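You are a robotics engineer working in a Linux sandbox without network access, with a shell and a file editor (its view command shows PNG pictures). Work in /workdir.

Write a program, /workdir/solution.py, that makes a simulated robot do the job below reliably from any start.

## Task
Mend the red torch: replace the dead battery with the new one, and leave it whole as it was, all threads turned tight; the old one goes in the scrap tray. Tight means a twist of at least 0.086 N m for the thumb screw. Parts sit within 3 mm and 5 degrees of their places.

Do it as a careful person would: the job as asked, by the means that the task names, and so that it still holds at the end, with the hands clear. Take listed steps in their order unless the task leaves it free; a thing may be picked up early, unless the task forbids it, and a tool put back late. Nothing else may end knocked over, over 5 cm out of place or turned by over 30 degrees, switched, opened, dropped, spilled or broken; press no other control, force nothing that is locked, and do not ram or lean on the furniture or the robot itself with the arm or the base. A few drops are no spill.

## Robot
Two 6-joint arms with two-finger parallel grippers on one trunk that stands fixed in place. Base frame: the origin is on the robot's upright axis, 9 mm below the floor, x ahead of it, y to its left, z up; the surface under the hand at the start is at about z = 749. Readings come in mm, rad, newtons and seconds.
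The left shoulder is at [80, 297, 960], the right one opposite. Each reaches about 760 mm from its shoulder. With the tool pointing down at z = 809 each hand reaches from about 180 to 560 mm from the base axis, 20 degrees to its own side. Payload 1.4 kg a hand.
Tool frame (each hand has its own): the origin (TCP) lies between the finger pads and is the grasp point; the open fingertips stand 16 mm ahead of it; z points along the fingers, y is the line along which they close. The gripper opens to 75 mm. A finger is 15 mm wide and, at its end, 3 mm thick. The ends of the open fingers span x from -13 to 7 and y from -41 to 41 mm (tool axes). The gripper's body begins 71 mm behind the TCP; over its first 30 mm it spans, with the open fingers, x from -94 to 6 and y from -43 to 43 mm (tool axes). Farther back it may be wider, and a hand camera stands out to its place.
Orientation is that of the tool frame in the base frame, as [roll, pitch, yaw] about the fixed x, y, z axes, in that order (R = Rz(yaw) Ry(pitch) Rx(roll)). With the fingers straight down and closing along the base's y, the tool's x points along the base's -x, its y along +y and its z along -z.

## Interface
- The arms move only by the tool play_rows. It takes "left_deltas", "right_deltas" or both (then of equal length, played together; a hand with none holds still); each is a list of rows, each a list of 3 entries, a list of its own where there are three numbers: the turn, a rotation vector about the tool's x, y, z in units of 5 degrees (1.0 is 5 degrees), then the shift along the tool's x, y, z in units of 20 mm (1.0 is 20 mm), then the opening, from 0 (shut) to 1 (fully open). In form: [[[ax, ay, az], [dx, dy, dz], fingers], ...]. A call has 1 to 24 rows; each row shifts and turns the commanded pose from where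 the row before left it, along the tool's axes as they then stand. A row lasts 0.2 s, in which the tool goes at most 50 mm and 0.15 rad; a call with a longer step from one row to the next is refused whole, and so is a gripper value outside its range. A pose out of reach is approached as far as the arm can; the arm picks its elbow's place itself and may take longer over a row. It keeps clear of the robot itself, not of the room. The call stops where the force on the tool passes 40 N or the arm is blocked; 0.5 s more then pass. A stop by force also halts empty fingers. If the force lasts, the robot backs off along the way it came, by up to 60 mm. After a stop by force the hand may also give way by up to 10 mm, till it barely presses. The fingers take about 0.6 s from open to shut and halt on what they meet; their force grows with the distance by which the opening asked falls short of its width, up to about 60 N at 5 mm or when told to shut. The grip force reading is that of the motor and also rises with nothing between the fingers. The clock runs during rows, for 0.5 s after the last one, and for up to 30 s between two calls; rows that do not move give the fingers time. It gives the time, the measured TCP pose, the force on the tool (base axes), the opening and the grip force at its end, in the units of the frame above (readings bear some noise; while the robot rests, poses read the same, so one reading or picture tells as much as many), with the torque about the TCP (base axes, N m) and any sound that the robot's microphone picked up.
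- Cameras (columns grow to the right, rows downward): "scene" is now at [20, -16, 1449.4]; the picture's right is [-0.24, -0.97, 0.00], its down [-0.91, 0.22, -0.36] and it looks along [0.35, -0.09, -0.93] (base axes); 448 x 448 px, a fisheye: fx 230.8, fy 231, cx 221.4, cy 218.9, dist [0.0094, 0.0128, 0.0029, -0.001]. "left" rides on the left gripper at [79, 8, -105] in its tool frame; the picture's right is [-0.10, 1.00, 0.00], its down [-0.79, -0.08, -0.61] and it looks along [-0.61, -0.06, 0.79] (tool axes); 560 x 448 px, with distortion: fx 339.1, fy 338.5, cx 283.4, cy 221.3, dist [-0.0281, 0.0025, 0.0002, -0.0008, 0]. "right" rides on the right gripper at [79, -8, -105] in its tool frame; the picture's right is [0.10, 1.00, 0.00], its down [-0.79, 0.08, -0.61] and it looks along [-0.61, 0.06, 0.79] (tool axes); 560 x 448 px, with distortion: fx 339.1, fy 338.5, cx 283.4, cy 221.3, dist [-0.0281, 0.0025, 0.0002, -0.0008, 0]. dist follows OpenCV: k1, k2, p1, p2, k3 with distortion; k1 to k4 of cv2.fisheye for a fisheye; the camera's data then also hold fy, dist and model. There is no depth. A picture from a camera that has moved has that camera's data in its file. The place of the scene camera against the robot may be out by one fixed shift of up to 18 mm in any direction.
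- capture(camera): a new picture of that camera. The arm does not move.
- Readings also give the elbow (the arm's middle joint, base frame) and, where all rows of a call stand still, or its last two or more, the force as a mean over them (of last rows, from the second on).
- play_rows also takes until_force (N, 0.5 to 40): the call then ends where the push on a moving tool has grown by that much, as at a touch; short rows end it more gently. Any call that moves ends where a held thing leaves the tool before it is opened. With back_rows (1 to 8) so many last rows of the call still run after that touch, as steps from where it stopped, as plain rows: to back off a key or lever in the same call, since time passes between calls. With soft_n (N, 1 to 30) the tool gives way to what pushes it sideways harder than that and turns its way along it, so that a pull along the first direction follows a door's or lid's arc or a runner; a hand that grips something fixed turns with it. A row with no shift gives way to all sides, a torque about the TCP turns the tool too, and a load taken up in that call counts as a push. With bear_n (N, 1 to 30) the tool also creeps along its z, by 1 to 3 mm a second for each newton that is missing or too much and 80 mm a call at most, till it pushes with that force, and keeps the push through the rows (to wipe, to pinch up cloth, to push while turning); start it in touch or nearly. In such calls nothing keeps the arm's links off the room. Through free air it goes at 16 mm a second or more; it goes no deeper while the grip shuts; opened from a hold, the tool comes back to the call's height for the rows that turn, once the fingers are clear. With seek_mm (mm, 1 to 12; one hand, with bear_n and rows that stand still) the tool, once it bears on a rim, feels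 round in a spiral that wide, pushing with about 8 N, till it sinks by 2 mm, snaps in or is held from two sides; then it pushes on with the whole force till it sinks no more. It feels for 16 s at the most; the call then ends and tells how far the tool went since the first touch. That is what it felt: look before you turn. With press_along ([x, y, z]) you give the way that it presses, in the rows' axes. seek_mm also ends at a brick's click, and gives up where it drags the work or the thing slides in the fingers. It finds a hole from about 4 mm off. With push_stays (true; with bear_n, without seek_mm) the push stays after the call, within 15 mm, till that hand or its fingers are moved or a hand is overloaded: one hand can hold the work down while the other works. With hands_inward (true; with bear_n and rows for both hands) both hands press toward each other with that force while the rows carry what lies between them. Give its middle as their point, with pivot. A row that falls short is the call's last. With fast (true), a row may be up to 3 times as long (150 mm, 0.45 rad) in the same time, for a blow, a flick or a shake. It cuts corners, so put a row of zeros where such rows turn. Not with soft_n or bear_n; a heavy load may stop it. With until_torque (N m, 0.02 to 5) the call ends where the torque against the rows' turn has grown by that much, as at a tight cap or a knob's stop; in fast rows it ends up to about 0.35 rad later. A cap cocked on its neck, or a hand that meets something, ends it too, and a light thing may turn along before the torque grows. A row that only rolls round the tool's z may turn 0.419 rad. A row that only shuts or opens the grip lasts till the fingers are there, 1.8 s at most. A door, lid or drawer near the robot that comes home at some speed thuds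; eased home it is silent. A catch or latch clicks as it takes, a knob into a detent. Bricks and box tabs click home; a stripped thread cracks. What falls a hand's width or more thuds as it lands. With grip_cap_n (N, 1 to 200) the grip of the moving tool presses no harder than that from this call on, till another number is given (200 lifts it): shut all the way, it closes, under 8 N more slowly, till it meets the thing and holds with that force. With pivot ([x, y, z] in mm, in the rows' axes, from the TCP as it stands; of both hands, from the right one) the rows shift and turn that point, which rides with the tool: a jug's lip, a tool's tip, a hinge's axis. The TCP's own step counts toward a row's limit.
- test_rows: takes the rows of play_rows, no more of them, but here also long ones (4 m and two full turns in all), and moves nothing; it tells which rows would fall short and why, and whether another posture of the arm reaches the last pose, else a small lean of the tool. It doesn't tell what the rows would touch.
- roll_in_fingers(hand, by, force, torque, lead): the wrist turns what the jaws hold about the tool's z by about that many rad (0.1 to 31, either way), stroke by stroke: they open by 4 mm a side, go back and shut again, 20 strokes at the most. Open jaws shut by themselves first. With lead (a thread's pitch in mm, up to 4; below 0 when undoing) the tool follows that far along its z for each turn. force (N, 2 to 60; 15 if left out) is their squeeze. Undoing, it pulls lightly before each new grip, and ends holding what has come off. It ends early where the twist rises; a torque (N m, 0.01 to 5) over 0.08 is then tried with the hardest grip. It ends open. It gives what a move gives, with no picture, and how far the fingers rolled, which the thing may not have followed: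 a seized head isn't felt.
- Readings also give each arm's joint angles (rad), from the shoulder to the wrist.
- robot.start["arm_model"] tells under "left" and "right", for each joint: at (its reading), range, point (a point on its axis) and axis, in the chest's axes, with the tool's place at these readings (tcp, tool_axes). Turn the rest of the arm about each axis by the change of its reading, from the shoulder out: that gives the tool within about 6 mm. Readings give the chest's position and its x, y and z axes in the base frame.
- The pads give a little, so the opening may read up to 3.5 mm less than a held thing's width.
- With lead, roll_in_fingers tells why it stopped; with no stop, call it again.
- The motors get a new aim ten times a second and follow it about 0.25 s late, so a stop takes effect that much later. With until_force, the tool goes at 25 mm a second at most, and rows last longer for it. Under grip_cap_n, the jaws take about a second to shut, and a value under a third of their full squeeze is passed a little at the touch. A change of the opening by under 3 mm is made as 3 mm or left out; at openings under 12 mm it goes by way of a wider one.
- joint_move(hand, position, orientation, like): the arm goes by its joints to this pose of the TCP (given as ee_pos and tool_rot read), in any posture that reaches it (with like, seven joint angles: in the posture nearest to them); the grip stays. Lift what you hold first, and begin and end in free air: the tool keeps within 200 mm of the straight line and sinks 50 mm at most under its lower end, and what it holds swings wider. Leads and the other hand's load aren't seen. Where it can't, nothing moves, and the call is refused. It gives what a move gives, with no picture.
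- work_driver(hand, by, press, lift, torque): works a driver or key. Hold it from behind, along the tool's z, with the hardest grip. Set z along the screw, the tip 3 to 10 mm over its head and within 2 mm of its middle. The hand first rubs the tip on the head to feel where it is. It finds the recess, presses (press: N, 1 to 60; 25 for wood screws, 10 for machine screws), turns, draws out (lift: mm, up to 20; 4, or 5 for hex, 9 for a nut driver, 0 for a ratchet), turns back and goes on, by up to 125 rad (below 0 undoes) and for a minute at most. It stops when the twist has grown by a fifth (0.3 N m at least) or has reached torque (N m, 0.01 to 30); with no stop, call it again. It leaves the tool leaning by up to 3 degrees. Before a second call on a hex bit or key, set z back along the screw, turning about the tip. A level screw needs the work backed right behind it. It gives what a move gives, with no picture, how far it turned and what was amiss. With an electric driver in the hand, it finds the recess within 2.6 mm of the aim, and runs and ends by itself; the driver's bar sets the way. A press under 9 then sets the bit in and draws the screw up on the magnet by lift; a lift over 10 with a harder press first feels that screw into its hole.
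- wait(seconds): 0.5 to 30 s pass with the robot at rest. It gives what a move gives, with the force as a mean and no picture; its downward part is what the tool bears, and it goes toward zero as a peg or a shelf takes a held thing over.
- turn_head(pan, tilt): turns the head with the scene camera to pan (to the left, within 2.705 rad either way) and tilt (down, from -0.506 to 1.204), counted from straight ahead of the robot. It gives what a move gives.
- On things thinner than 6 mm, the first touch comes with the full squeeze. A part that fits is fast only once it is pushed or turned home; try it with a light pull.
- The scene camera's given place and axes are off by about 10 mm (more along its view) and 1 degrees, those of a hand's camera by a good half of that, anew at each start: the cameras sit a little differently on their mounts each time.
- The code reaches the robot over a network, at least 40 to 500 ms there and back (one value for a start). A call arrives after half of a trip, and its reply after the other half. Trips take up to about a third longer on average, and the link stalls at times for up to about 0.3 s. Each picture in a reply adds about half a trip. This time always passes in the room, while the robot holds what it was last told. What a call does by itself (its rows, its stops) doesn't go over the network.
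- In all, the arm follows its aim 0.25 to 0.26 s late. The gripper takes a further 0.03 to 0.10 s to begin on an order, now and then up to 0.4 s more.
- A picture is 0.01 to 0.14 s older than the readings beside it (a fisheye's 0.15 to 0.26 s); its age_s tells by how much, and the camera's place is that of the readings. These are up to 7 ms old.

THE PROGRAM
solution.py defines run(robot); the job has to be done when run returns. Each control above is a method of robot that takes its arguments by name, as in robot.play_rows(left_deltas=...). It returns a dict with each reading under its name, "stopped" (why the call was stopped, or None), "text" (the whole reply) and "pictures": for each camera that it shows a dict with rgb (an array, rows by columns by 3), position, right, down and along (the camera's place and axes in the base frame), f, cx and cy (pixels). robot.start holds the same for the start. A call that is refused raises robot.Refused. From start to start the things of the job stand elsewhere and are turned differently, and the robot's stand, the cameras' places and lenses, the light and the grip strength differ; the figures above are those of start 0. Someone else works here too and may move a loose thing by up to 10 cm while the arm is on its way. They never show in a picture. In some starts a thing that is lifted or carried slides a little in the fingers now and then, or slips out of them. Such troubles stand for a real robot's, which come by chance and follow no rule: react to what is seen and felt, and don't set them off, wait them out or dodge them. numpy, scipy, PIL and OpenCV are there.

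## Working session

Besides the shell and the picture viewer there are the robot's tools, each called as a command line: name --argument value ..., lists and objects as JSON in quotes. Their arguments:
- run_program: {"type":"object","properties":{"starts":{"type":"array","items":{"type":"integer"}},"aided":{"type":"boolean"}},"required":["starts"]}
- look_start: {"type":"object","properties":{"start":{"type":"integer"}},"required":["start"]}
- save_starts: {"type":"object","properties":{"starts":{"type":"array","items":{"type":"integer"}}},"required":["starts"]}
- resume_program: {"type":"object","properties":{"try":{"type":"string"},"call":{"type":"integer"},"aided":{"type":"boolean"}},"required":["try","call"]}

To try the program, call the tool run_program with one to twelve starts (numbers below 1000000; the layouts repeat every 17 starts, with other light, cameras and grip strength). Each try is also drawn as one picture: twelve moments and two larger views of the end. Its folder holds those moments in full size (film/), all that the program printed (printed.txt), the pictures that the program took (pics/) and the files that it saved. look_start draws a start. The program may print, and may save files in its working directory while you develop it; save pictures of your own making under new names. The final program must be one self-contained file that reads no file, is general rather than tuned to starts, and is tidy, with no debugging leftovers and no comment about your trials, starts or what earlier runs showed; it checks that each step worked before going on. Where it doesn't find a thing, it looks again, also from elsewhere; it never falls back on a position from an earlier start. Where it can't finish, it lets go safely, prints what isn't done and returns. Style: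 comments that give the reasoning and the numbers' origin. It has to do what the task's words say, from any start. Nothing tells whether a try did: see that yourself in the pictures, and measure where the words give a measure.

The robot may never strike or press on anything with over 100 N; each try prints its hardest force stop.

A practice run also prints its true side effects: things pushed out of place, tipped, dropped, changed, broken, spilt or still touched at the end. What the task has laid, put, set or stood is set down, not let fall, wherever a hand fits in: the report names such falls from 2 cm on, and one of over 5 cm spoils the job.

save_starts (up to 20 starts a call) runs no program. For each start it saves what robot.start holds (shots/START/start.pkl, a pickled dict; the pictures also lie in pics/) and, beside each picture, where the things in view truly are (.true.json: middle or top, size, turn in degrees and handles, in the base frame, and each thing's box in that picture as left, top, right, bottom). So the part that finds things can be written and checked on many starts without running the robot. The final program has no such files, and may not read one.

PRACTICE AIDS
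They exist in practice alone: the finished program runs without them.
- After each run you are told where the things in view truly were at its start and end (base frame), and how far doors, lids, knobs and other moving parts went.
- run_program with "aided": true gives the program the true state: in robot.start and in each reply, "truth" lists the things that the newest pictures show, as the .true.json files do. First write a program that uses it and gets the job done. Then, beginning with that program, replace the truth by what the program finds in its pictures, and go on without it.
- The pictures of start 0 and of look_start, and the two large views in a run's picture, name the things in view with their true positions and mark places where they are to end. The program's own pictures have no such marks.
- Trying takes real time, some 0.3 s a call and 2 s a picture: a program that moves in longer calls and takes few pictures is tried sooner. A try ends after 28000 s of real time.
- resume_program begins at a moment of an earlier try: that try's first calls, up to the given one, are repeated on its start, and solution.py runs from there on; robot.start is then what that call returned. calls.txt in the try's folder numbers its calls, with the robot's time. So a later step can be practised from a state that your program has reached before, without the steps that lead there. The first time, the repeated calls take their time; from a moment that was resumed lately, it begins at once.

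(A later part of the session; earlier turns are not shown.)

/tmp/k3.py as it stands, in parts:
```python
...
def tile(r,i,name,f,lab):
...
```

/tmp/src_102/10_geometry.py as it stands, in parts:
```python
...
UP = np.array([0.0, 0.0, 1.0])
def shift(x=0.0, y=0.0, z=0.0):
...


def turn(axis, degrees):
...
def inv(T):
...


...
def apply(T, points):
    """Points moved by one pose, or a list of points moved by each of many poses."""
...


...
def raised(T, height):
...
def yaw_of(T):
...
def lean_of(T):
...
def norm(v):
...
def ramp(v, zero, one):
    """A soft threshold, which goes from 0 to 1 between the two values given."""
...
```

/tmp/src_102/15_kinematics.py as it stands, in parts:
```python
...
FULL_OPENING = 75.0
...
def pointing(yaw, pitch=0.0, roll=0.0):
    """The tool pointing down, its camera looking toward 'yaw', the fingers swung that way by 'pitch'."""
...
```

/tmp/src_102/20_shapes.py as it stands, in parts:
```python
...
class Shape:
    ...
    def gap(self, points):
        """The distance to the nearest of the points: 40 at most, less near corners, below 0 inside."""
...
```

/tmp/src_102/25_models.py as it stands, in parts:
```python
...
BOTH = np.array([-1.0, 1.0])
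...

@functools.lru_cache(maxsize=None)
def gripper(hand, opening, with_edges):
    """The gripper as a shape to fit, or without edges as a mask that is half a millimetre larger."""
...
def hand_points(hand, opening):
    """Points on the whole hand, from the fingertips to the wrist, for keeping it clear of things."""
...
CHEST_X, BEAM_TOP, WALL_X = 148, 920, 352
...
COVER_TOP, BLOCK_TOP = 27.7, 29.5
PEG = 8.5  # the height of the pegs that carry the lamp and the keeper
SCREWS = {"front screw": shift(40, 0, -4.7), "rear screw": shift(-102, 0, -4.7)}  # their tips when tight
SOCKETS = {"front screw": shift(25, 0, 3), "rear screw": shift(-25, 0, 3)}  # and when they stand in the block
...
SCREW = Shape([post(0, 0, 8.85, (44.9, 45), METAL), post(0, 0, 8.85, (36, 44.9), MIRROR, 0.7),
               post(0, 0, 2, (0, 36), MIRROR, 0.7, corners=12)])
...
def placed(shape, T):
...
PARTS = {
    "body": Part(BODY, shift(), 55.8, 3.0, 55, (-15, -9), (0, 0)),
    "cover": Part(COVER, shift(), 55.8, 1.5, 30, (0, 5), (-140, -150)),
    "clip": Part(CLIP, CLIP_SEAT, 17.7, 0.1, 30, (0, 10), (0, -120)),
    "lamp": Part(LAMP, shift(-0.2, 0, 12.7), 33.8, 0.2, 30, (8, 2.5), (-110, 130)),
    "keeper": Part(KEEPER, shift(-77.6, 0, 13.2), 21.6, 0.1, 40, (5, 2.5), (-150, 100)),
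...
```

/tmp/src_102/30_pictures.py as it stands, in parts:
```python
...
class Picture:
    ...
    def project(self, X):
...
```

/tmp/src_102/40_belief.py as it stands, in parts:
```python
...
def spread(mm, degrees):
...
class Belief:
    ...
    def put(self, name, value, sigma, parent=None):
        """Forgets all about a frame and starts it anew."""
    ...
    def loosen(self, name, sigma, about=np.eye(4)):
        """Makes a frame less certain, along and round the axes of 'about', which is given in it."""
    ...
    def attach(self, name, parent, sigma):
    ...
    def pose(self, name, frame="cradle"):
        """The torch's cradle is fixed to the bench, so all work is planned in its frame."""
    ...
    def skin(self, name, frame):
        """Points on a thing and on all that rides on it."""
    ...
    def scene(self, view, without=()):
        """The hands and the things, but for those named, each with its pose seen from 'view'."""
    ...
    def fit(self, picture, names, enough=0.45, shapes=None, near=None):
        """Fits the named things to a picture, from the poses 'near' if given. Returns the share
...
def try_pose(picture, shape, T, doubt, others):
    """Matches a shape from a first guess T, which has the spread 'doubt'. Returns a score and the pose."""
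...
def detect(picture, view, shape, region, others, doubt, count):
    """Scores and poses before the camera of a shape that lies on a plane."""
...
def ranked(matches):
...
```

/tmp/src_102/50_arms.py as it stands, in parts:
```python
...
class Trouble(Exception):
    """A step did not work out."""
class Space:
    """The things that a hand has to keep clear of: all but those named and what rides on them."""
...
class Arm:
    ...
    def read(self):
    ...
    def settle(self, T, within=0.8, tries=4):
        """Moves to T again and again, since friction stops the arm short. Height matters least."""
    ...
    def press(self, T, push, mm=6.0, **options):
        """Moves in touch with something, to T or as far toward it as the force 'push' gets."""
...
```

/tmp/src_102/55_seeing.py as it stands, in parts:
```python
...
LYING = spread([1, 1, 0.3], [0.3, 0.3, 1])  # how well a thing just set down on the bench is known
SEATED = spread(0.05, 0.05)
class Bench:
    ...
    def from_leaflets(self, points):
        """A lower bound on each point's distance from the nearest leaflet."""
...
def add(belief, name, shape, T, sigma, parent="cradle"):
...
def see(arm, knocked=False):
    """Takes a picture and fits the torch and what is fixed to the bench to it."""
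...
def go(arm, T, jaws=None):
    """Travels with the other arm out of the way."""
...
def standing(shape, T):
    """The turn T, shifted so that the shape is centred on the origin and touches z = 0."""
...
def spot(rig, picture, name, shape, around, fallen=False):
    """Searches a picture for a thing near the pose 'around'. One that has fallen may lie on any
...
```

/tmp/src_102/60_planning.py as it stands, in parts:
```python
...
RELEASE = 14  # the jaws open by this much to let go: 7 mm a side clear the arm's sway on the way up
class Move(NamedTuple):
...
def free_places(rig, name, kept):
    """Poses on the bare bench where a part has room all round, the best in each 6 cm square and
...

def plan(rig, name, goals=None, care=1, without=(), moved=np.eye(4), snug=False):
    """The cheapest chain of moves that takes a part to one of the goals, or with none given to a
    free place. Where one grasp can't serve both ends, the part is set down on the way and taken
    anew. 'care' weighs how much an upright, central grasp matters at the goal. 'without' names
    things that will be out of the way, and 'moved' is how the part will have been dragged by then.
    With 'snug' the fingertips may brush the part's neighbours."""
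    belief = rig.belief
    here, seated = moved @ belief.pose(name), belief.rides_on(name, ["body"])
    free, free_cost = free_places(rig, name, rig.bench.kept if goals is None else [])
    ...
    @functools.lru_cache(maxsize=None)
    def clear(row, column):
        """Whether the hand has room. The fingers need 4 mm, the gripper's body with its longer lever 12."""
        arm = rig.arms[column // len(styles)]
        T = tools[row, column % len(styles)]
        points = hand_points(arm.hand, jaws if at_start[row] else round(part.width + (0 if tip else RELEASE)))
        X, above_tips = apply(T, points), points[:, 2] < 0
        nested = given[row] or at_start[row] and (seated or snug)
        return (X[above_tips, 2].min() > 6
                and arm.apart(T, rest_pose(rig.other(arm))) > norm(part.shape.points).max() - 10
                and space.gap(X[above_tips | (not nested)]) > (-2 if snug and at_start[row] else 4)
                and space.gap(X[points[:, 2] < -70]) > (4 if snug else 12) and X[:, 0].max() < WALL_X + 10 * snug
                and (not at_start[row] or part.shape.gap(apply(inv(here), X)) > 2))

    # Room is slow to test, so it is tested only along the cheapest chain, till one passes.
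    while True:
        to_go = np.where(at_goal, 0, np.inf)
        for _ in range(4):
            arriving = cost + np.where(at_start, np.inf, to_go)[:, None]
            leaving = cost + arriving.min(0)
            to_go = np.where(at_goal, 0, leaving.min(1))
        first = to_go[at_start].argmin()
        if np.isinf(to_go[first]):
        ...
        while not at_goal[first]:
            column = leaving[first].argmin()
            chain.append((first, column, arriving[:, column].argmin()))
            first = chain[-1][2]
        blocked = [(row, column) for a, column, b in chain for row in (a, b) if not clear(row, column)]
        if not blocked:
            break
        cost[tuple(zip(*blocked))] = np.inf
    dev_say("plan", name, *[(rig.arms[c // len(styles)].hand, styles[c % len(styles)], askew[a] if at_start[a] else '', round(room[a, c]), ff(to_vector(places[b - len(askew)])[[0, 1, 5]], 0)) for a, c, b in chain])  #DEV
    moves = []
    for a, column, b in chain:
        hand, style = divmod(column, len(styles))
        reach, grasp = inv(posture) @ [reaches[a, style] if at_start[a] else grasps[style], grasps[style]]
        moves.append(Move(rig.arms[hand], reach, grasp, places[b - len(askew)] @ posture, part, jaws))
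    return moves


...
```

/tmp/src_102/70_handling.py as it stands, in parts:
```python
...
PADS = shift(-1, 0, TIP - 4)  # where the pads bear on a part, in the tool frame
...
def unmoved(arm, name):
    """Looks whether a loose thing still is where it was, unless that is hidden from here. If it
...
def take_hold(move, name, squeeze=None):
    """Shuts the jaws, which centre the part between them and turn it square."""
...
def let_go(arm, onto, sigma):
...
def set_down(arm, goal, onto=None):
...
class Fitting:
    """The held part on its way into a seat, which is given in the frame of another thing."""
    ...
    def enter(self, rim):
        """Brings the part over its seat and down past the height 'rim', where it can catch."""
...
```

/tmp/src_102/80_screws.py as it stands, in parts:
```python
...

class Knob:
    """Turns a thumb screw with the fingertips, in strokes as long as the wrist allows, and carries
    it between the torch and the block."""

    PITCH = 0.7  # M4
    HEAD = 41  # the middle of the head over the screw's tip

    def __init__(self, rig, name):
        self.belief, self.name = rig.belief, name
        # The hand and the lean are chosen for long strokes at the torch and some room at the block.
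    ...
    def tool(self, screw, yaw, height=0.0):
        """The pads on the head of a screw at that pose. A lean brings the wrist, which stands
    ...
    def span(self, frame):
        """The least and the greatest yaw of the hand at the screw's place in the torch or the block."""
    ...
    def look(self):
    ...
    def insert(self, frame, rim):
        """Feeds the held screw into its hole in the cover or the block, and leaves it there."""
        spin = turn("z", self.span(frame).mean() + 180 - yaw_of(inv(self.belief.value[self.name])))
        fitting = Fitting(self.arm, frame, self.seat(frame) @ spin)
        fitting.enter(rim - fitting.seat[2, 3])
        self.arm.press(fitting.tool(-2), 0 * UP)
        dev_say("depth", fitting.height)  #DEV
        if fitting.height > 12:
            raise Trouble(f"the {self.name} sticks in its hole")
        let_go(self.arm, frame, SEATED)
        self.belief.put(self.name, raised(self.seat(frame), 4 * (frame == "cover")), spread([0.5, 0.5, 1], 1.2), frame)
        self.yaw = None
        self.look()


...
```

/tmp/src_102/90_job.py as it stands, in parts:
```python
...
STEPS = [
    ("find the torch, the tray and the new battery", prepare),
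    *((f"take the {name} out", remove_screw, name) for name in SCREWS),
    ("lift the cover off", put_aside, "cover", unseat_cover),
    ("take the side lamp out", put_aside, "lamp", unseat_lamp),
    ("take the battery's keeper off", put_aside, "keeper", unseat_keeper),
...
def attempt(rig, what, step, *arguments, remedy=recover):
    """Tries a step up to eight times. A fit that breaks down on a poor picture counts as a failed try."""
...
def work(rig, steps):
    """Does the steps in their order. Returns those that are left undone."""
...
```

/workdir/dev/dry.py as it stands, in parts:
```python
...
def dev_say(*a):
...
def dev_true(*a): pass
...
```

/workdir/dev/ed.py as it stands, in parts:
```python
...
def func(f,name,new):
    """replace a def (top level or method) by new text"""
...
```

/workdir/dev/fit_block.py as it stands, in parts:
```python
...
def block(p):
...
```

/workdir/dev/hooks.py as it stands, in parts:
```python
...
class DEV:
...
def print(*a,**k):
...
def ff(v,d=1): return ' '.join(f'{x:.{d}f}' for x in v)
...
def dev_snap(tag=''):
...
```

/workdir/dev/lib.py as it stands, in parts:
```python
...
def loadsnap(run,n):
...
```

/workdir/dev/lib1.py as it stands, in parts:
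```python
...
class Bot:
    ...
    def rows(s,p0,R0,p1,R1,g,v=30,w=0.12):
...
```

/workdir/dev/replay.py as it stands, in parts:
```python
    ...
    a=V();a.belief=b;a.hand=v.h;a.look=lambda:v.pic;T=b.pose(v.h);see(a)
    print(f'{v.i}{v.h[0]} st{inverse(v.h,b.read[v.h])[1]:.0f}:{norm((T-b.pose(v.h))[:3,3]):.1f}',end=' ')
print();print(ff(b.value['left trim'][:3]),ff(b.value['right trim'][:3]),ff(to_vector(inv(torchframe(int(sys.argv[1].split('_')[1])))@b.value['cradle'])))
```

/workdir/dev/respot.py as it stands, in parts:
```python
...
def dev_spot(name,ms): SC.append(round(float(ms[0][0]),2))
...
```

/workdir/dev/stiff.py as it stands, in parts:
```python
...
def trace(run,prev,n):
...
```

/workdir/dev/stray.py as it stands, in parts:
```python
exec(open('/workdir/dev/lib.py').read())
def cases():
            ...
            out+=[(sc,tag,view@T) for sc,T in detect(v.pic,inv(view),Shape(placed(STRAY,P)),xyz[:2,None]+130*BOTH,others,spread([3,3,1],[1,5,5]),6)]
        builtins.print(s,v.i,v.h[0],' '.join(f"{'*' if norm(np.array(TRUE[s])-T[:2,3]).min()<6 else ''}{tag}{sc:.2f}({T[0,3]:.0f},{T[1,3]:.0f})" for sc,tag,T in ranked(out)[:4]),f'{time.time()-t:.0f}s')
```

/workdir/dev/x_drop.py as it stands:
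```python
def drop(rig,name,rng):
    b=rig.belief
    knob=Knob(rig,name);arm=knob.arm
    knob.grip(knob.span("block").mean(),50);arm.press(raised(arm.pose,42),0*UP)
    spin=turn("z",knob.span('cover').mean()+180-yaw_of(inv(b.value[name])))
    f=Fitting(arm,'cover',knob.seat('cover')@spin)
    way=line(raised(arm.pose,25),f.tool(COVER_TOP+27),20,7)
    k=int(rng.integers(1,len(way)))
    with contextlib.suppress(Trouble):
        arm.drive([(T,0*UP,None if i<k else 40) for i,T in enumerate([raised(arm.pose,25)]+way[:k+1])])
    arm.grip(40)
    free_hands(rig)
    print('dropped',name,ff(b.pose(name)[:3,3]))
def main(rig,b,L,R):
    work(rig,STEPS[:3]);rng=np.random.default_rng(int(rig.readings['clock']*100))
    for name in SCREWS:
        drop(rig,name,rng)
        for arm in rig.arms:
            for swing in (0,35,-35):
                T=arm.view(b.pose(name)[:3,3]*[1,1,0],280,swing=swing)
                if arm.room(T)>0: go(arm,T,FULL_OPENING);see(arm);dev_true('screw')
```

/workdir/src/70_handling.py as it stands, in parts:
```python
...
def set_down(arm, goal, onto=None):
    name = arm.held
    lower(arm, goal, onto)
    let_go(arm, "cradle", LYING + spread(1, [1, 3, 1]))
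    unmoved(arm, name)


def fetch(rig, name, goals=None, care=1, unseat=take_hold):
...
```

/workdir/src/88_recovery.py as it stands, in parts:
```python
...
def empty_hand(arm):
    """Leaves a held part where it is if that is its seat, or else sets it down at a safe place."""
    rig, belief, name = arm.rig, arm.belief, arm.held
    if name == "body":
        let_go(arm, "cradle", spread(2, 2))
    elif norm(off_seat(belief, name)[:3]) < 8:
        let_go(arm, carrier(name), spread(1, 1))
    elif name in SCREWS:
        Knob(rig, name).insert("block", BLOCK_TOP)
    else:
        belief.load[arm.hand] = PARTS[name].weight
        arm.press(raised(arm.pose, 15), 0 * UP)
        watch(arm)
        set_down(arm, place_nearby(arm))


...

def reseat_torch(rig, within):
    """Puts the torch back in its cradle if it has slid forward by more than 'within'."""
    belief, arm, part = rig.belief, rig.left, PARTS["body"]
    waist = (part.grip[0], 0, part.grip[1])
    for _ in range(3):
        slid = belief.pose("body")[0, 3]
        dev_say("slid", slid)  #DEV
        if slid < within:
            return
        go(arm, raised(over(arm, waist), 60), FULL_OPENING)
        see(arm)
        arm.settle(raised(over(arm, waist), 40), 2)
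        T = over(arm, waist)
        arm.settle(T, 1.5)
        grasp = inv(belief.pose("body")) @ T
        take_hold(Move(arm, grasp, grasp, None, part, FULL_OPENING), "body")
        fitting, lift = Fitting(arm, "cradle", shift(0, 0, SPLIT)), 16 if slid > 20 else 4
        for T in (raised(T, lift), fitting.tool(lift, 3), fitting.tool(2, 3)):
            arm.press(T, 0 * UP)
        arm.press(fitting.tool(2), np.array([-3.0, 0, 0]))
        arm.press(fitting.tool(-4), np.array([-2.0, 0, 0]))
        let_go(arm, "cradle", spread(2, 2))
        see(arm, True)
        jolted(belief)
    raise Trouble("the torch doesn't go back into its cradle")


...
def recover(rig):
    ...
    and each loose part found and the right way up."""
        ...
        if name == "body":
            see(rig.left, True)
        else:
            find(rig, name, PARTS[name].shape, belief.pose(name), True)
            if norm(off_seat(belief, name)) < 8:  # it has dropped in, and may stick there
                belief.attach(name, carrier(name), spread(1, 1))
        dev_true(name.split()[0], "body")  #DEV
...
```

```bash
cd /workdir && PYTHONPATH=. python3 - <<'E'
from dev.ed import *
func('55','find','''def look_round(rig, around, fallen):
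    """Pictures from both hands, first of the pose 'around' from several sides, then of all the
    bench. Each comes with that pose, shifted to where the camera is aimed."""
    here = around[:3, 3] * [1, 1, 0]
    elsewhere = [np.array([x, y, 0.0]) for x in (-220, 0, 200) for y in (-130, 110)]
    elsewhere.sort(key=lambda point: norm(point - here))
    for point, swing in [(here, swing) for swing in (0, 35, -35)] + [(point, 0) for point in elsewhere]:
        for arm in sorted(rig.arms, key=lambda a: norm(a.shoulder - point)):
            T = arm.view(point, 280 if fallen else 320, swing=swing)
            if not arm.held and arm.room(T) > 0:
                go(arm, T, FULL_OPENING)
                yield see(arm, fallen), shift(*(point - here)) @ around


def find(rig, name, shape, around, fallen=False):
    if not any(spot(rig, picture, name, shape, near, fallen) for picture, near in look_round(rig, around, fallen)):
        raise Trouble(f"the {name} is nowhere in sight")
''')
s=open('src/60_planning.py').read()
i=s.index('    # Room is slow to test');j=s.index('    dev_say("plan"')
s=s[:i]+'''    chain = cheapest_chain(cost, at_start, at_goal, clear)
    if not chain and snug:
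        raise Trouble(f"no hand can take the {name} from where it is to where it has to go")
    if not chain:
        return plan(rig, name, goals, care, without, moved, True)
'''+s[j:]
s=s.replace('''    @functools.lru_cache(maxsize=None)
    def clear(row''','''    def clear(row''')
s=s.replace('''def plan(rig, name''','''def cheapest_chain(cost, at_start, at_goal, clear):
    """Moves (from a row, by a column, to a row) that lead from a start to a goal, if there are any.
    The rows of 'cost' are places and its columns grasps. Whether the hand is 'clear' is slow to
    test, so it is tested only along the cheapest chain, till one passes."""
    clear = functools.lru_cache(maxsize=None)(clear)
    while True:
        to_go = np.where(at_goal, 0, np.inf)
        for _ in range(4):
            arriving = cost + np.where(at_start, np.inf, to_go)[:, None]
            leaving = cost + arriving.min(0)
            to_go = np.where(at_goal, 0, leaving.min(1))
        row, chain = to_go[at_start].argmin(), []
        while np.isfinite(to_go[row]) and not at_goal[row]:
            column = leaving[row].argmin()
            chain.append((row, column, arriving[:, column].argmin()))
            row = chain[-1][2]
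        blocked = [(row, column) for a, column, b in chain for row in (a, b) if not clear(row, column)]
        if not blocked:
            return chain
        cost[tuple(zip(*blocked))] = np.inf


def plan(rig, name''')
open('src/60_planning.py','w').write(s)

sub('80','''class Knob:
''','''def feed_screw(arm, frame, seat, rim):
    """Feeds the held screw into its hole in the cover or the block, and leaves it there."""
    name, fitting = arm.held, Fitting(arm, frame, seat)
    fitting.enter(rim - seat[2, 3])
    arm.press(fitting.tool(-2), 0 * UP)
    dev_say("depth", fitting.height)  #DEV
    if fitting.height > 12:
        raise Trouble(f"the {name} sticks in its hole")
    let_go(arm, frame, SEATED)
    arm.belief.put(name, raised(shift(*seat[:3, 3]), 4 * (frame == "cover")), spread([0.5, 0.5, 1], 1.2), frame)


class Knob:
''')
s=open('src/80_screws.py').read()
i=s.index('        """Feeds the held screw');j=s.index('        self.yaw = None\n        self.look()')
s=s[:i]+'''        spin = turn("z", self.span(frame).mean() + 180 - yaw_of(inv(self.belief.value[self.name])))
        feed_screw(self.arm, frame, self.seat(frame) @ spin, rim)
'''+s[j:]
open('src/80_screws.py','w').write(s)

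sub('70','''    let_go(arm, "cradle", LYING + spread(1, [1, 3, 1]))
    unmoved(arm, name)
''','''    let_go(arm, "cradle", LYING + spread(1, [1, 3, 1]))
    if name not in arm.rig.lost:  # else it will be searched for anyway
        unmoved(arm, name)
''')
sub('88','''    elif name in SCREWS:
''','''    elif name in SCREWS and name not in rig.lost:
''')
sub('88','''            see(rig.left, True)
        else:
''','''            see(rig.left, True)
        elif name in SCREWS:
            retrieve_screw(rig, name)
        else:
''')
sub('88','''def reseat_torch(''','''def find_screw(rig, name):
    """The pose of a screw that has slipped out. It is small and mirrors the bench, so it has to show
    in three pictures of the last six. A chance match reaches about 0.6 in those."""
    belief, views, guesses = rig.belief, [], []

    def score(T):
        shares = [try_pose(picture, SCREW, inv(view) @ T, spread(1, 2), others)[0] for picture, view, others in views]
        return sum(sorted(shares)[-3:]) / 3 * (rig.bench.from_leaflets(T[:3, 3]) > 0)  # they picture screws

    for picture, near in look_round(rig, belief.pose(name), True):
        view = belief.pose(picture.camera)
        others, region = belief.scene(view, [name]), near[:2, 3:] + 130 * BOTH
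        views = views[-5:] + [(picture, view, others)]
        for P in (standing(SCREW, turn("y", tilt)) for tilt in (0, 85, 180)):
            matches = detect(picture, inv(view), Shape(placed(SCREW, P)), region, others, spread([3, 3, 1], 4), 6)
            guesses = guesses[-34:] + [view @ T @ P for _, T in ranked(matches)[:2]]
        best, T = ranked((score(T), T) for T in guesses + [belief.pose("cover") @ raised(SCREWS[name], 4)])[0]
        dev_spot(name, [(best, T)])  #DEV
        if best > (0.75 if len(views) < 6 else 0.63):
            return T
    raise Trouble(f"the {name} is nowhere in sight")


def plan_screw(rig, name):
    """The next move of a fallen screw on its way to the block. The jaws take it across its axis, and
    the hand's lean tilts it by up to a quarter turn. One that stands on its head is taken by the
    shank and set down 15 degrees past its tipping point."""
    belief, space, here = rig.belief, Space(rig, [name]), rig.belief.pose(name)
    on_head = lean_of(here) > 135
    height, width, tilt = (7, 4, 118) if on_head else (Knob.HEAD, 17, 90)
    spins = np.array([turn("z", yaw) for yaw in range(0, 360, 10)])
    free, free_cost = free_places(rig, name, [])
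    places = np.concatenate([here @ spins, *(free @ standing(SCREW, turn("y", s * tilt)) for s in BOTH),
                             belief.pose("block") @ SOCKETS[name] @ spins])
    grasps = np.array([shift(0, 0, height) @ pointing(0, lean) @ inv(PADS) for lean in range(0, 360, 4)])
    tools, row = places[:, None] @ grasps, np.arange(len(places))
    at_start, in_block = row < len(spins), row >= len(places) - len(spins)
    cost = 4 + 3 * tools[..., 2, 2] + 8 * np.abs(tools[..., 2, 1]) + np.pad(np.tile(free_cost, 2), len(spins))[:, None]
    low = np.min([tools[..., 2, :3] @ point for point in hand_points("left", width + 14)], axis=0) + tools[..., 2, 3]
    room = np.hstack([np.where(low > 1.5, arm.room(tools), 0) for arm in rig.arms])
    cost = np.where(room > 0, np.tile(cost, 2) + 3 * ramp(room, 15, 0), np.inf)

    def clear(row, column):
        points = hand_points(rig.arms[column // len(grasps)].hand, width + 14)
        X = apply(tools[row, column % len(grasps)], points)
        return space.gap(X) > 1.5 and space.gap(X[points[:, 2] < -30]) > 6 and X[:, 0].max() < WALL_X

    chain = cheapest_chain(cost, at_start, ~at_start if on_head else in_block, clear)
    if not chain:
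        raise Trouble(f"no hand can take the {name} where it has fallen")
    dev_say("plan", *[(rig.arms[c // len(grasps)].hand, c % len(grasps) * 4, round(lean_of(tools[a, c % len(grasps)] @ turn("y", 180))), round(room[a, c]), round(room[b, c]), ff(places[b][:2, 3], 0)) for a, c, b in chain])  #DEV
    start, column, end = chain[0]
    arm, grasp = rig.arms[column // len(grasps)], grasps[column % len(grasps)]
    return Move(arm, spins[start] @ grasp, grasp, places[end], PARTS[name]._replace(width=width), width + 14)


def retrieve_screw(rig, name):
    """Gets a screw that has slipped out to stand in one of its holes again."""
    belief = rig.belief
    for _ in range(5):
        belief.put(name, find_screw(rig, name), SEATED, "cradle")
        dev_true("screw")  #DEV
        for frame, seat in (("block", SOCKETS[name]), ("cover", SCREWS[name])):
            if norm((belief.pose(name, frame) - seat)[:3, 3]) < 10 and lean_of(belief.pose(name)) < 15:
                return belief.attach(name, frame, spread(2, 2))
        move = plan_screw(rig, name)
        arm = move.arm
        go(arm, raised(belief.pose(name) @ move.reach, 40), move.jaws)
        for height in (16, 0):
            belief.loosen(name, spread([2, 2, 0.2], 2), inv(belief.pose(name)) @ shift(*belief.skin(name, "cradle").mean(0)))
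            if belief.fit(see(arm), [name], 0.35) < 0.35:
                raise Trouble(f"the {name} isn't where it was")
            arm.settle(raised(belief.pose(name) @ move.reach, height), 1)
        take_hold(move, name, 50)
        arm.press(raised(arm.pose, 15), 0 * UP)
        if lean_of(move.goal) < 15:
            feed_screw(arm, "block", inv(belief.pose("block")) @ move.goal, BLOCK_TOP)
        else:
            set_down(arm, move.goal)
    raise Trouble(f"the {name} doesn't get back into the block")


def reseat_torch(''')
E
grep -n "def lean_of" -A3 src/10_geometry.py; sed -n 49,56p src/25_models.py; grep -n "def attach" -A9 src/40_belief.py; sed -n 43,52p dev/lib.py | cut -c1-250
cat > /tmp/s3.py <<'E'
__name__='x';exec(open('/workdir/dev/stray.py').read())
END={820:240,823:220,826:199,829:258,831:263,834:221}
for (s,w),g in itertools.groupby(cases(),lambda c:c[:2]):
    g=list(g);xyz=g[0][2];t=time.time();rig=loadsnap(f'103_{s}',END[s]);name=w+' screw';b0=dict(rig.belief.__dict__)
    def look_round(rig,around,fallen):
        for *_,v in g:
            rig.belief.__dict__.update(v.b.__dict__)
            if w=='rear' and T0 is not None: add(rig.belief,'front screw',SCREW,T0,SEATED)
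            yield v.pic,shift(*xyz)
    DEV.verbose=False
    try:
        T=None;T=find_screw(rig,name);rig.belief.__dict__.update(b0);rig.belief.put(name,T,SEATED,'cradle')
        del rig.belief.shape[[n for n in SCREWS if n!=name][0]]
        builtins.print(s,w,ff(apply(T,22.5*UP),0),round(lean_of(T)),f'{time.time()-t:.0f}s',end=' ');t=time.time()
        plan_screw(rig,name);builtins.print(f'      {time.time()-t:.0f}s')
    except Trouble as e: builtins.print(s,w,e,f'{time.time()-t:.0f}s')
    T0=T
E
OMP_NUM_THREADS=1 python3 /tmp/s3.py
```

```text
101:def lean_of(T):
102-    return np.arccos(np.clip(T[2, 2], -1, 1)) / DEG
103-
104-
                   for y in (0, thickness) for s in BOTH]
    points += itertools.product(np.linspace(-94, 6, 5), np.linspace(-43, 43, 4), (-71, -95))
    points += [(u - 44, v, z) for u, v in ring(30, 8) for z in (-130, -165, -200)]
    points += [(x, 0, -120) for x in (5, 30, 55)]  # the camera's rod, then its housing
    return np.vstack([points, apply(camera_mount(hand), box(11 * BOTH, 11 * BOTH, (-30, -4), DARK).points)])


# Middle and radius of balls round wrist, camera, gripper and fingers. They keep ahead of the
56:    def attach(self, name, parent, sigma):
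57-        self.put(name, self.pose(name, parent), sigma, parent)
58-
59-    def take_reading(self, hand, T, opening):
60-        step = to_vector(inv(self.read.get(hand, T)) @ T)
61-        way = norm(step[:3]) + 3 * norm(step[3:])
62-        if way > 0.05:
63-            # The play found at one place holds less the farther the hand goes from there.
64-            kept, i = 0.85 * np.exp(-way / 120), self.index[hand]
65-            self.value[hand] = from_vector(kept * to_vector(self.value[hand]))
def loadsnap(run,n):
    d=rundir(run);r=V();blob=pickle.load(open(d+'/snaps.pkl','rb'))[n];r.start=pickle.loads(zlib.decompress(blob))[2];rig=Rig(r);dev_resume(rig,(n,base64.b64encode(blob)));return rig
820 front -102 132 8 88 4s    > plan ('left', np.int64(88), 0, 33, 42, '-116 -74') ('left', np.int64(52), 38, 15, 24, '-184 95')
      1s
820 rear -147 24 23 179 12s    > plan ('left', np.int64(148), 31, 15, 17, '-201 36')
      1s
823 front -184 101 22 3 8s    > plan ('left', np.int64(0), 3, 40, 34, '-184 95')
      1s
823 rear -139 42 23 179 5s    > plan ('left', np.int64(152), 27, 17, 17, '-41 -90')
      1s
826 front -187 99 23 1 6s    > plan ('left', np.int64(0), 1, 18, 20, '-184 95')
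      1s
826 rear the rear screw is nowhere in sight 5s
829 front -102 52 23 177 5s 829 front no hand can take the front screw where it has fallen 2s
829 rear -167 -27 7 89 14s    > plan ('left', np.int64(88), 1, 24, 40, '-122 -90') ('right', np.int64(52), 38, 29, 40, '-234 95')
      1s
831 front the front screw is nowhere in sight 14s
831 rear -173 49 7 90 12s    > plan ('left', np.int64(256), 14, 9, 33, '-104 -106') ('left', np.int64(304), 34, 20, 22, '-234 95')
      1s
834 front -109 61 22 2 5s    > plan ('left', np.int64(0), 2, 18, 44, '-184 95')
      1s
834 rear -189 58 8 85 12s    > plan ('left', np.int64(304), 29, 17, 24, '-234 95')
      1s
```

```bash
cd /workdir && PYTHONPATH=. python3 - <<'E'
from dev.ed import *
sub('80','''def feed_screw(arm''','''def in_hole(name, frame):
    """A screw as it stands in the block, or in the cover on the start of its thread."""
    return SOCKETS[name] if frame == "block" else raised(SCREWS[name], 4)


def feed_screw(arm''')
sub('80','raised(shift(*seat[:3, 3]), 4 * (frame == "cover"))','in_hole(name, frame)')
sub('88','''        for frame, seat in (("block", SOCKETS[name]), ("cover", SCREWS[name])):
            if norm((belief.pose(name, frame) - seat)[:3, 3]) < 10 and lean_of(belief.pose(name)) < 15:
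                return belief.attach(name, frame, spread(2, 2))
''','''        for frame in ("block", "cover"):
            if norm((belief.pose(name, frame) - in_hole(name, frame))[:3, 3]) < 10:
                return belief.put(name, in_hole(name, frame), spread(1, 2), frame)
''')
sub('88','''        best, T = ranked((score(T), T) for T in guesses + [belief.pose("cover") @ raised(SCREWS[name], 4)])[0]
''','''        holes = [belief.pose(frame) @ in_hole(name, frame) for frame in ("block", "cover")]
        best, T = ranked((score(T), T) for T in guesses + holes)[0]
''')
sub('88','''    low = np.min(''','''    cost[in_block] += 10 * np.maximum(tools[in_block, :, 2, 0], 0)  # from right above, the head hides the hole
    low = np.min(''')
E
cat > /tmp/s4.py <<'E'
exec(open('/workdir/dev/lib.py').read())
for s,n,p in ((829,258,(-101.5,51.5)),(831,263,(-62.7,74.4))):
    rig=loadsnap(f'103_{s}',n);b=rig.belief;del b.shape['rear screw'];name='front screw'
    b.put(name,shift(*p,45)@turn('y',180),SEATED,'cradle');sp=Space(rig,[name])
    print(s,[(k,round(b.shape[k].gap(apply(inv(b.pose(k)),np.array([[*p,z] for z in (34,40,45,55,70)]))),1)) for k in ('body','cover','clip','cradle')])
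    for jaws in (18,12):
        out=[]
        for yaw in range(0,360,10):
            for lean in range(-40,50,10):
                T=shift(*p,38)@pointing(yaw,lean)@inv(PADS)
                for a in rig.arms:
                    if a.room(T)>0: out.append((round(sp.gap(apply(T,hand_points(a.hand,jaws))),1),yaw,lean,a.hand))
        print(jaws,*[tuple(map(str,o)) for o in ranked(out)[:3]])
E
python3 /tmp/s4.py
```

```text
829 [('body', np.float64(1.7)), ('cover', np.float64(1.8)), ('clip', np.float64(39.0)), ('cradle', np.float64(10.8))]
18 ('-1.6', '130', '20', 'left') ('-1.6', '150', '-20', 'left') ('-1.9', '150', '-30', 'left')
12 ('-1.7', '150', '-20', 'left') ('-1.8', '130', '20', 'left') ('-1.8', '140', '-20', 'left')
831 [('body', np.float64(6.4)), ('cover', np.float64(5.9)), ('clip', np.float64(3.1)), ('cradle', np.float64(33.7))]
18 ('-1.8', '130', '20', 'left') ('-2.4', '120', '20', 'left') ('-2.5', '110', '20', 'left')
12 ('-2.0', '40', '30', 'left') ('-2.2', '50', '20', 'left') ('-2.3', '50', '30', 'left')
```

```bash
cd /workdir && PYTHONPATH=. python3 - <<'E'
from dev.ed import *
sub('88','''    def clear(row, column):
        points = hand_points(rig.arms[column // len(grasps)].hand, width + 14)''','''    def clear(row, column, margin=1.5):
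        points = hand_points(rig.arms[column // len(grasps)].hand, width + 14)''')
sub('88','space.gap(X) > 1.5 and','space.gap(X) > margin and')
sub('88','''    chain = cheapest_chain(cost, at_start, ~at_start if on_head else in_block, clear)
''','''    # If need be the fingertips may brush what the screw stands against.
    ends = at_start, ~at_start if on_head else in_block
    chain = cheapest_chain(cost, *ends, clear) or cheapest_chain(cost, *ends, functools.partial(clear, margin=-2.5))
''')
s=open('src/88_recovery.py').read().replace('width + 14','width + RELEASE');open('src/88_recovery.py','w').write(s)
sub('60','''    clear = functools.lru_cache(maxsize=None)(clear)
''','''    cost, clear = cost.copy(), functools.lru_cache(maxsize=None)(clear)
''')
s=open('dev/x_drop.py').read()
s=s[:s.index('def main')]+'''def main(rig,b,L,R):
    if DEV.n: return attempt(rig,'recover',recover,remedy=free_hands)
    work(rig,STEPS[:3]);rng=np.random.default_rng(int(rig.readings['clock']*100))
    for name in ['rear screw','front screw']*2:
        drop(rig,name,rng);dev_snap('3 dropped')
        attempt(rig,'recover',recover,remedy=free_hands)
'''
open('dev/x_drop.py','w').write(s.replace('integers(1,len(way))','integers(2,len(way))'))
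E
python3 dev/build.py dev/x_drop.py; OMP_NUM_THREADS=1 python3 /tmp/s3.py 2>&1 | grep "829\|831\|834 rear"; OMP_NUM_THREADS=1 python3 dev/drystands.py 0,431,84,0 5,457,33,0
```

```text
829 front -102 52 23 177 7s    > plan ('left', np.int64(164), 13, 15, 20, '-195 45')
829 rear -167 -27 7 89 19s    > plan ('left', np.int64(88), 1, 24, 40, '-122 -90') ('right', np.int64(52), 38, 29, 40, '-234 95')
831 front the front screw is nowhere in sight 18s
831 rear -173 49 7 90 15s    > plan ('left', np.int64(256), 14, 9, 33, '-104 -106') ('left', np.int64(304), 34, 20, 22, '-234 95')
834 rear -189 58 8 85 15s    > plan ('left', np.int64(96), 11, 27, 35, '-76 -74') ('left', np.int64(52), 38, 16, 19, '-234 95')
2
(0, 431, 84, 0) cL-18,-9 lL-10,13 kL-8,-9 dL4,-15 nR4,-15 h[15, 15] 
(5, 457, 33, 0) cL-18,-7 lL-10,13 kL-6,-19 dL4,-13 nL4,-13 nR-2,-11 h[15, 15] leaf8@8l/reach_fo
```

run_program --starts '[821,825,828,832]' --aided true

```text
start 821: the program ran to its end; ended at 529 s after 253 calls; force stops 0; side effects: none; picture: runs/104_start821/film.png
truly, at the start (base frame, mm): new battery middle [649.0, 103.0, 749.0], turned 139.0 degrees; case cover middle [395.0, 186.0, 794.0], turned -40.0 degrees; grip clip middle [398.0, 245.0, 778.0], turned -40.0 degrees; thumb screw middle [308.0, 240.0, 793.0], turned -40.0 degrees; thumb screw middle [417.0, 149.0, 793.0], turned -40.0 degrees; scrap tray top [533.0, 21.0, 738.0], turned 24.0 degrees; leaflet middle [510.0, 438.0, 867.0], turned -51.0 degrees; torch body middle [395.0, 186.0, 771.0], turned -40.0 degrees; scrap tray middle [533.0, 21.0, 747.0], turned 24.0 degrees; brown mailer right lid wing middle [75.0, 542.0, 736.0], turned to 0.0 degrees (shut 90.0, open 0.0)
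truly, at the end (base frame, mm): new battery middle [649.0, 103.0, 749.0], turned 139.0 degrees; case cover middle [395.0, 187.0, 794.0], turned -40.0 degrees; grip clip middle [398.0, 246.0, 778.0], turned -40.0 degrees; thumb screw middle [235.0, 325.0, 743.0], turned -125.0 degrees; thumb screw middle [306.0, 365.0, 761.0], turned -93.0 degrees; scrap tray top [533.0, 21.0, 738.0], turned 24.0 degrees; torch body middle [395.0, 186.0, 771.0], turned -40.0 degrees; leaflet middle [510.0, 438.0, 867.0], turned -51.0 degrees; brown mailer right lid wing middle [75.0, 542.0, 736.0], turned to 0.0 degrees (shut 90.0, open 0.0); scrap tray middle [533.0, 21.0, 747.0], turned 24.0 degrees; brown mailer tuck flap middle [52.0, 663.0, 736.0], turned to -0.0 degrees (shut 90.0, open 0.0); brown mailer lid middle [2.0, 603.0, 736.0], turned to -0.0 degrees (shut 90.0, open 0.0); brown mailer back wall middle [-50.0, 540.0, 736.0], turned to -0.0 degrees (shut 90.0, open 0.0)
truly, parts that move: brown mailer right lid wing turns from 90 (shut) to 0 (open) degrees: 0 at the start, 0 to 0 on the way, 0 at the end; brown mailer tuck flap turns from 90 (shut) to 0 (open) degrees: -0 at the start, -0 to -0 on the way, -0 at the end; brown mailer lid turns from 90 (shut) to 0 (open) degrees: -0 at the start, -0 to -0 on the way, -0 at the end; brown mailer back wall turns from 90 (shut) to 0 (open) degrees: -0 at the start, -0 to -0 on the way, -0 at the end; brown mailer front wall turns from 90 (shut) to 0 (open) degrees: 0 at the start, 0 to 0 on the way, 0 at the end; brown mailer left lid wing turns from 90 (shut) to 0 (open) degrees: 0 at the start, 0 to 0 on the way, 0 at the end
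186 no hand can take the rear screw where it has fallen
208 no hand can take the rear screw where it has fallen
229 no hand can take the rear screw where it has fallen
253 no hand can take the rear screw where it has fallen
FAILED RuntimeError('too many')

start 825: the program ran to its end; ended at 847 s after 354 calls; force stops 0; side effects: none; picture: runs/104_start825/film.png
truly, at the start (base frame, mm): new battery middle [628.0, -94.0, 758.0], turned 80.0 degrees; case cover middle [468.0, 95.0, 803.0], turned -51.0 degrees; grip clip middle [483.0, 153.0, 787.0], turned -51.0 degrees; thumb screw middle [393.0, 165.0, 802.0], turned -51.0 degrees; thumb screw middle [482.0, 55.0, 802.0], turned -51.0 degrees; scrap tray top [484.0, -145.0, 747.0], turned -51.0 degrees; torch body middle [468.0, 95.0, 780.0], turned -51.0 degrees; scrap tray middle [484.0, -145.0, 756.0], turned -51.0 degrees; leaflet middle [677.0, 292.0, 876.0], turned -37.0 degrees
truly, at the end (base frame, mm): case cover middle [468.0, 95.0, 803.0], turned -50.0 degrees; grip clip middle [482.0, 153.0, 787.0], turned -50.0 degrees; thumb screw middle [501.0, 206.0, 752.0], turned -112.0 degrees; scrap tray top [484.0, -145.0, 747.0], turned -51.0 degrees; torch body middle [468.0, 95.0, 780.0], turned -50.0 degrees; leaflet middle [677.0, 292.0, 876.0], turned -37.0 degrees; brown mailer right lid wing middle [224.0, 507.0, 745.0], turned to 0.0 degrees (shut 90.0, open 0.0); scrap tray middle [484.0, -145.0, 756.0], turned -51.0 degrees; brown mailer lid middle [164.0, 581.0, 745.0], turned to -0.0 degrees (shut 90.0, open 0.0); brown mailer tuck flap middle [225.0, 630.0, 745.0], turned to -0.0 degrees (shut 90.0, open 0.0); brown mailer back wall middle [101.0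, 530.0, 745.0], turned to -0.0 degrees (shut 90.0, open 0.0); brown mailer middle [37.0, 477.0, 745.0], turned -51.0 degrees; leaflet middle [363.0, 762.0, 876.0], turned -51.0 degrees; brown mailer left back ear middle [35.0, 608.0, 745.0], turned to 0.0 degrees (shut 90.0, open 0.0); brown mailer left outer wall middle [-36.0, 566.0, 745.0], turned to -0.0 degrees (shut 90.0, open 0.0)
truly, parts that move: brown mailer lid turns from 90 (shut) to 0 (open) degrees: -0 at the start, -0 to -0 on the way, -0 at the end; brown mailer back wall turns from 90 (shut) to 0 (open) degrees: -0 at the start, -0 to -0 on the way, -0 at the end; brown mailer left lid wing turns from 90 (shut) to 0 (open) degrees: 0 at the start, 0 to 0 on the way, 0 at the end; brown mailer left back ear turns from 90 (shut) to 0 (open) degrees: 0 at the start, 0 to 0 on the way, 0 at the end; brown mailer left outer wall turns from 90 (shut) to 0 (open) degrees: -0 at the start, -0 to -0 on the way, -0 at the end; brown mailer right lid wing turns from 90 (shut) to 0 (open) degrees: 0 at the start, 0 to 0 on the way, 0 at the end; brown mailer tuck flap turns from 90 (shut) to 0 (open) degrees: -0 at the start, -0 to -0 on the way, -0 at the end; brown mailer right inner wall turns from 90 (shut) to 0 (open) degrees: -0 at the start, -0 to -0 on the way, -0 at the end
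280 no hand can take the front screw where it has fallen
306 no hand can take the front screw where it has fallen
330 no hand can take the front screw where it has fallen
354 no hand can take the front screw where it has fallen
FAILED RuntimeError('too many')

start 828: the program ran to its end; ended at 541 s after 287 calls; force stops 0; side effects: none; picture: runs/104_start828/film.png
truly, at the start (base frame, mm): new battery middle [689.0, -47.0, 755.0], turned 102.0 degrees; case cover middle [491.0, 65.0, 800.0], turned -46.0 degrees; grip clip middle [500.0, 124.0, 784.0], turned -46.0 degrees; thumb screw middle [410.0, 128.0, 799.0], turned -46.0 degrees; thumb screw middle [509.0, 26.0, 799.0], turned -46.0 degrees; scrap tray top [528.0, -173.0, 744.0], turned -46.0 degrees; torch body middle [491.0, 65.0, 777.0], turned -46.0 degrees; brown mailer right inner wall middle [156.0, 276.0, 742.0], turned to -0.0 degrees (shut 90.0, open 0.0); scrap tray middle [528.0, -173.0, 753.0], turned -46.0 degrees; brown mailer right lid wing middle [212.0, 454.0, 742.0], turned to 0.0 degrees (shut 90.0, open 0.0)
truly, at the end (base frame, mm): new battery middle [689.0, -47.0, 755.0], turned 102.0 degrees; case cover middle [491.0, 65.0, 800.0], turned -45.0 degrees; grip clip middle [500.0, 124.0, 784.0], turned -46.0 degrees; thumb screw middle [381.0, 152.0, 746.0], turned 127.0 degrees; thumb screw middle [422.0, 253.0, 767.0], turned 5.0 degrees; scrap tray top [528.0, -173.0, 744.0], turned -46.0 degrees; torch body middle [491.0, 65.0, 777.0], turned -46.0 degrees; brown mailer right lid wing middle [212.0, 454.0, 742.0], turned to 0.0 degrees (shut 90.0, open 0.0); brown mailer lid middle [146.0, 523.0, 742.0], turned to -0.0 degrees (shut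 90.0, open 0.0); brown mailer tuck flap middle [201.0, 577.0, 742.0], turned to -0.0 degrees (shut 90.0, open 0.0); brown mailer right inner wall middle [156.0, 276.0, 742.0], turned to -0.0 degrees (shut 90.0, open 0.0); brown mailer right wall top middle [132.0, 301.0, 742.0], turned to -0.0 degrees (shut 90.0, open 0.0); brown mailer right outer wall middle [108.0, 326.0, 742.0], turned to -0.0 degrees (shut 90.0, open 0.0); scrap tray middle [528.0, -173.0, 753.0], turned -46.0 degrees; leaflet middle [328.0, 720.0, 873.0], turned -46.0 degrees; brown mailer left back ear middle [15.0, 539.0, 742.0], turned to 0.0 degrees (shut 90.0, open 0.0)
truly, parts that move: brown mailer right inner wall turns from 90 (shut) to 0 (open) degrees: -0 at the start, -0 to -0 on the way, -0 at the end; brown mailer right lid wing turns from 90 (shut) to 0 (open) degrees: 0 at the start, 0 to 0 on the way, 0 at the end; brown mailer tuck flap turns from 90 (shut) to 0 (open) degrees: -0 at the start, -0 to -0 on the way, -0 at the end; brown mailer lid turns from 90 (shut) to 0 (open) degrees: -0 at the start, -0 to -0 on the way, -0 at the end; brown mailer back wall turns from 90 (shut) to 0 (open) degrees: -0 at the start, -0 to -0 on the way, -0 at the end; brown mailer left lid wing turns from 90 (shut) to 0 (open) degrees: 0 at the start, 0 to 0 on the way, 0 at the end; brown mailer left back ear turns from 90 (shut) to 0 (open) degrees: 0 at the start, 0 to 0 on the way, 0 at the end; brown mailer left outer wall turns from 90 (shut) to 0 (open) degrees: -0 at the start, -0 to -0 on the way, -0 at the end
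233 no hand can take the rear screw where it has fallen
249 no hand can take the rear screw where it has fallen
271 no hand can take the rear screw where it has fallen
287 no hand can take the rear screw where it has fallen
FAILED RuntimeError('too many')

start 832: the program ran to its end; ended at 1228 s after 406 calls; force stops 0; side effects: none; picture: runs/104_start832/film.png
truly, at the start (base frame, mm): new battery middle [642.0, 160.0, 750.0], turned 121.0 degrees; case cover middle [450.0, 148.0, 794.0], turned -38.0 degrees; grip clip middle [452.0, 208.0, 778.0], turned -38.0 degrees; thumb screw middle [361.0, 200.0, 793.0], turned -38.0 degrees; scrap tray top [518.0, -83.0, 739.0], turned -38.0 degrees; torch body middle [450.0, 148.0, 772.0], turned -38.0 degrees; scrap tray middle [518.0, -83.0, 747.0], turned -38.0 degrees; leaflet middle [612.0, 400.0, 867.0], turned -42.0 degrees
truly, at the end (base frame, mm): new battery middle [642.0, 160.0, 750.0], turned 121.0 degrees; case cover middle [451.0, 149.0, 794.0], turned -38.0 degrees; grip clip middle [451.0, 208.0, 778.0], turned -38.0 degrees; thumb screw middle [484.0, 172.0, 741.0], turned 58.0 degrees; scrap tray top [518.0, -83.0, 739.0], turned -38.0 degrees; torch body middle [450.0, 149.0, 772.0], turned -38.0 degrees; leaflet middle [612.0, 400.0, 867.0], turned -42.0 degrees; scrap tray middle [518.0, -83.0, 747.0], turned -38.0 degrees; brown mailer tuck flap middle [95.0, 617.0, 736.0], turned to -0.0 degrees (shut 90.0, open 0.0); brown mailer lid middle [47.0, 556.0, 736.0], turned to -0.0 degrees (shut 90.0, open 0.0); brown mailer back wall middle [-3.0, 492.0, 736.0], turned to -0.0 degrees (shut 90.0, open 0.0); leaflet middle [201.0, 776.0, 867.0], turned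 -38.0 degrees; brown mailer middle [-54.0, 427.0, 736.0], turned -38.0 degrees
truly, parts that move: brown mailer tuck flap turns from 90 (shut) to 0 (open) degrees: -0 at the start, -0 to -0 on the way, -0 at the end; brown mailer lid turns from 90 (shut) to 0 (open) degrees: -0 at the start, -0 to -0 on the way, -0 at the end; brown mailer back wall turns from 90 (shut) to 0 (open) degrees: -0 at the start, -0 to -0 on the way, -0 at the end; brown mailer right lid wing turns from 90 (shut) to 0 (open) degrees: 0 at the start, 0 to 0 on the way, 0 at the end; brown mailer right inner wall turns from 90 (shut) to 0 (open) degrees: -0 at the start, -0 to -0 on the way, -0 at the end; brown mailer right wall top turns from 90 (shut) to 0 (open) degrees: -0 at the start, -0 to -0 on the way, -0 at the end; brown mailer right outer wall turns from 90 (shut) to 0 (open) degrees: -0 at the start, -0 to -0 on the way, -0 at the end; brown mailer right back ear turns from 90 (shut) to 0 (open) degrees: 0 at the start, 0 to 0 on the way, 0 at the end
208 the rear screw isn't where it was
321 the front screw is nowhere in sight
361 no hand can take the front screw where it has fallen
384 no hand can take the front screw where it has fallen
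406 no hand can take the front screw where it has fallen
FAILED RuntimeError('too many')
```

```bash
cd /workdir && cat > dev/fall.sh <<'E'
#!/bin/bash
# short account of the screw retrievals in a run
for d in runs/$1_start${2:-*}; do echo "== $d"; sed -n '/^dropped\|resumed/,$p' $d/trace.txt | grep "dropped .*screw\|spot\|true thumb\|> plan\|> depth\|Trying" | awk '/spot/{s=$0;n++;next} {if(s)print s" x"n;s="";n=0;print}' | grep -v "true thumb screw -\(18\|23\)[0-9.]* 9[0-9.]* 2[67]" | sed 's/np.int64//g;s/ *true thumb screw/  true/;s/ screw//;s/^ *//;s/ yaw -*[0-9]*//' | tr -d "'()" | awk '!a[$0]++' | head -${3:-14} | cut -c1-110; done
E
chmod +x dev/fall.sh; dev/fall.sh 104 "*" 16
```

```text
== runs/104_start821
dropped rear -101.5 0.2 88.5
spot rear 0.74 [-230 14 5 -4 l83] x6
true -211.9 18.1 9.0 tilt 90 -3 22
Trying to recover: no hand can take the rear where it has fallen.
spot rear 0.70 [-90 173 9 -16 l93] x6
spot rear 0.66 [-179 193 8 -164 l89] x6
spot rear 0.65 [-128 189 7 -53 l88] x6
== runs/104_start825
dropped rear -131.6 21.4 84.5
spot rear 0.78 [-157 45 7 -100 l88] x5
true -155.7 20.9 9.0 tilt 90 -1 20
> plan left, 60, 28, 9, 17, -234 95
> depth 0.48
spot rear 0.87 [-234 95 3 -0 l0] x3
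dropped front -11.8 22.3 86.1
spot front 0.64 [133 227 8 -145 l89] x8
true -65.5 110.0 9.0 tilt 90 -1 20
Trying to recover: no hand can take the front where it has fallen.
spot front 0.68 [83 215 7 -127 l85] x7
spot front 0.68 [-3 199 6 -178 l86] x6
spot front 0.70 [78 213 9 -178 l92] x6
== runs/104_start828
dropped rear -161.4 42.8 82.1
spot rear 0.75 [-136 -27 4 106 l81] x4
true -139.0 -4.2 6.0 tilt 79 -10 23
Trying to recover: no hand can take the rear where it has fallen.
spot rear 0.76 [-136 -27 4 105 l81] x4
spot rear 0.75 [-135 -27 6 103 l86] x6
spot rear 0.76 [-136 -27 4 106 l81] x4
== runs/104_start832
dropped rear -159.2 41.0 80.9
spot rear 0.80 [-187 62 8 81 l91] x8
true -170.7 46.1 9.0 tilt 90 -4 21
> plan left, 272, 3, 16, 34, -60 -68 left, 304, 34, 17, 26, -234 95
Trying to recover: the rear isnt where it was.
spot rear 0.77 [-285 44 3 6 l79] x5
true -261.7 47.3 6.0 tilt 79 -9 21
> plan left, 64, 18, 21, 8, -234 95
> depth 1.12
spot rear 0.90 [-234 95 3 -0 l0] x3
dropped front 37.8 0.6 91.8
spot front 0.30 [-136 204 9 -168 l93] x16
Trying to recover: the front is nowhere in sight.
spot front 0.70 [67 196 7 -22 l86] x11
Trying to recover: no hand can take the front where it has fallen.
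spot front 0.75 [72 196 7 -21 l86] x6
```

```bash
cd /workdir && cat > /tmp/s5.py <<'E'
exec(open('/workdir/dev/lib.py').read())
DEV.verbose=False;rows=[]
for run,a,z,p in (('104_825',255,280,(-65.5,110,9)),('104_821',187,208,(-212,18,9)),('104_828',214,233,(-139,-4,6))):
    ims=[]
    for v in views(run,range(a,z+1))[:8]:
        b=v.b;b.fit(v.pic,['cradle','block','body','cover','clip']);u=v.pic.project(apply(inv(b.pose(v.pic.camera)),np.array(p)))
        im=cv2.resize(cv2.getRectSubPix(np.ascontiguousarray(v.raw[...,::-1]),(80,80),tuple(map(float,u))),None,fx=2,fy=2,interpolation=cv2.INTER_CUBIC);cv2.putText(im,f'{v.i}{v.h[0]}',(2,12),0,.4,(0,255,255));ims.append(im)
    rows.append(np.hstack(ims+[0*im]*(8-len(ims))))
cv2.imwrite('/tmp/a.png',np.vstack(rows))
E
python3 /tmp/s5.py; grep -h "SNAP.*dropped" runs/104*/trace.txt
```

```text
== SNAP 167 3 dropped (377 s)
== SNAP 190 3 dropped (440 s)
== SNAP 254 3 dropped (576 s)
== SNAP 219 3 dropped (479 s)
== SNAP 178 3 dropped (450 s)
== SNAP 272 3 dropped (777 s)
```

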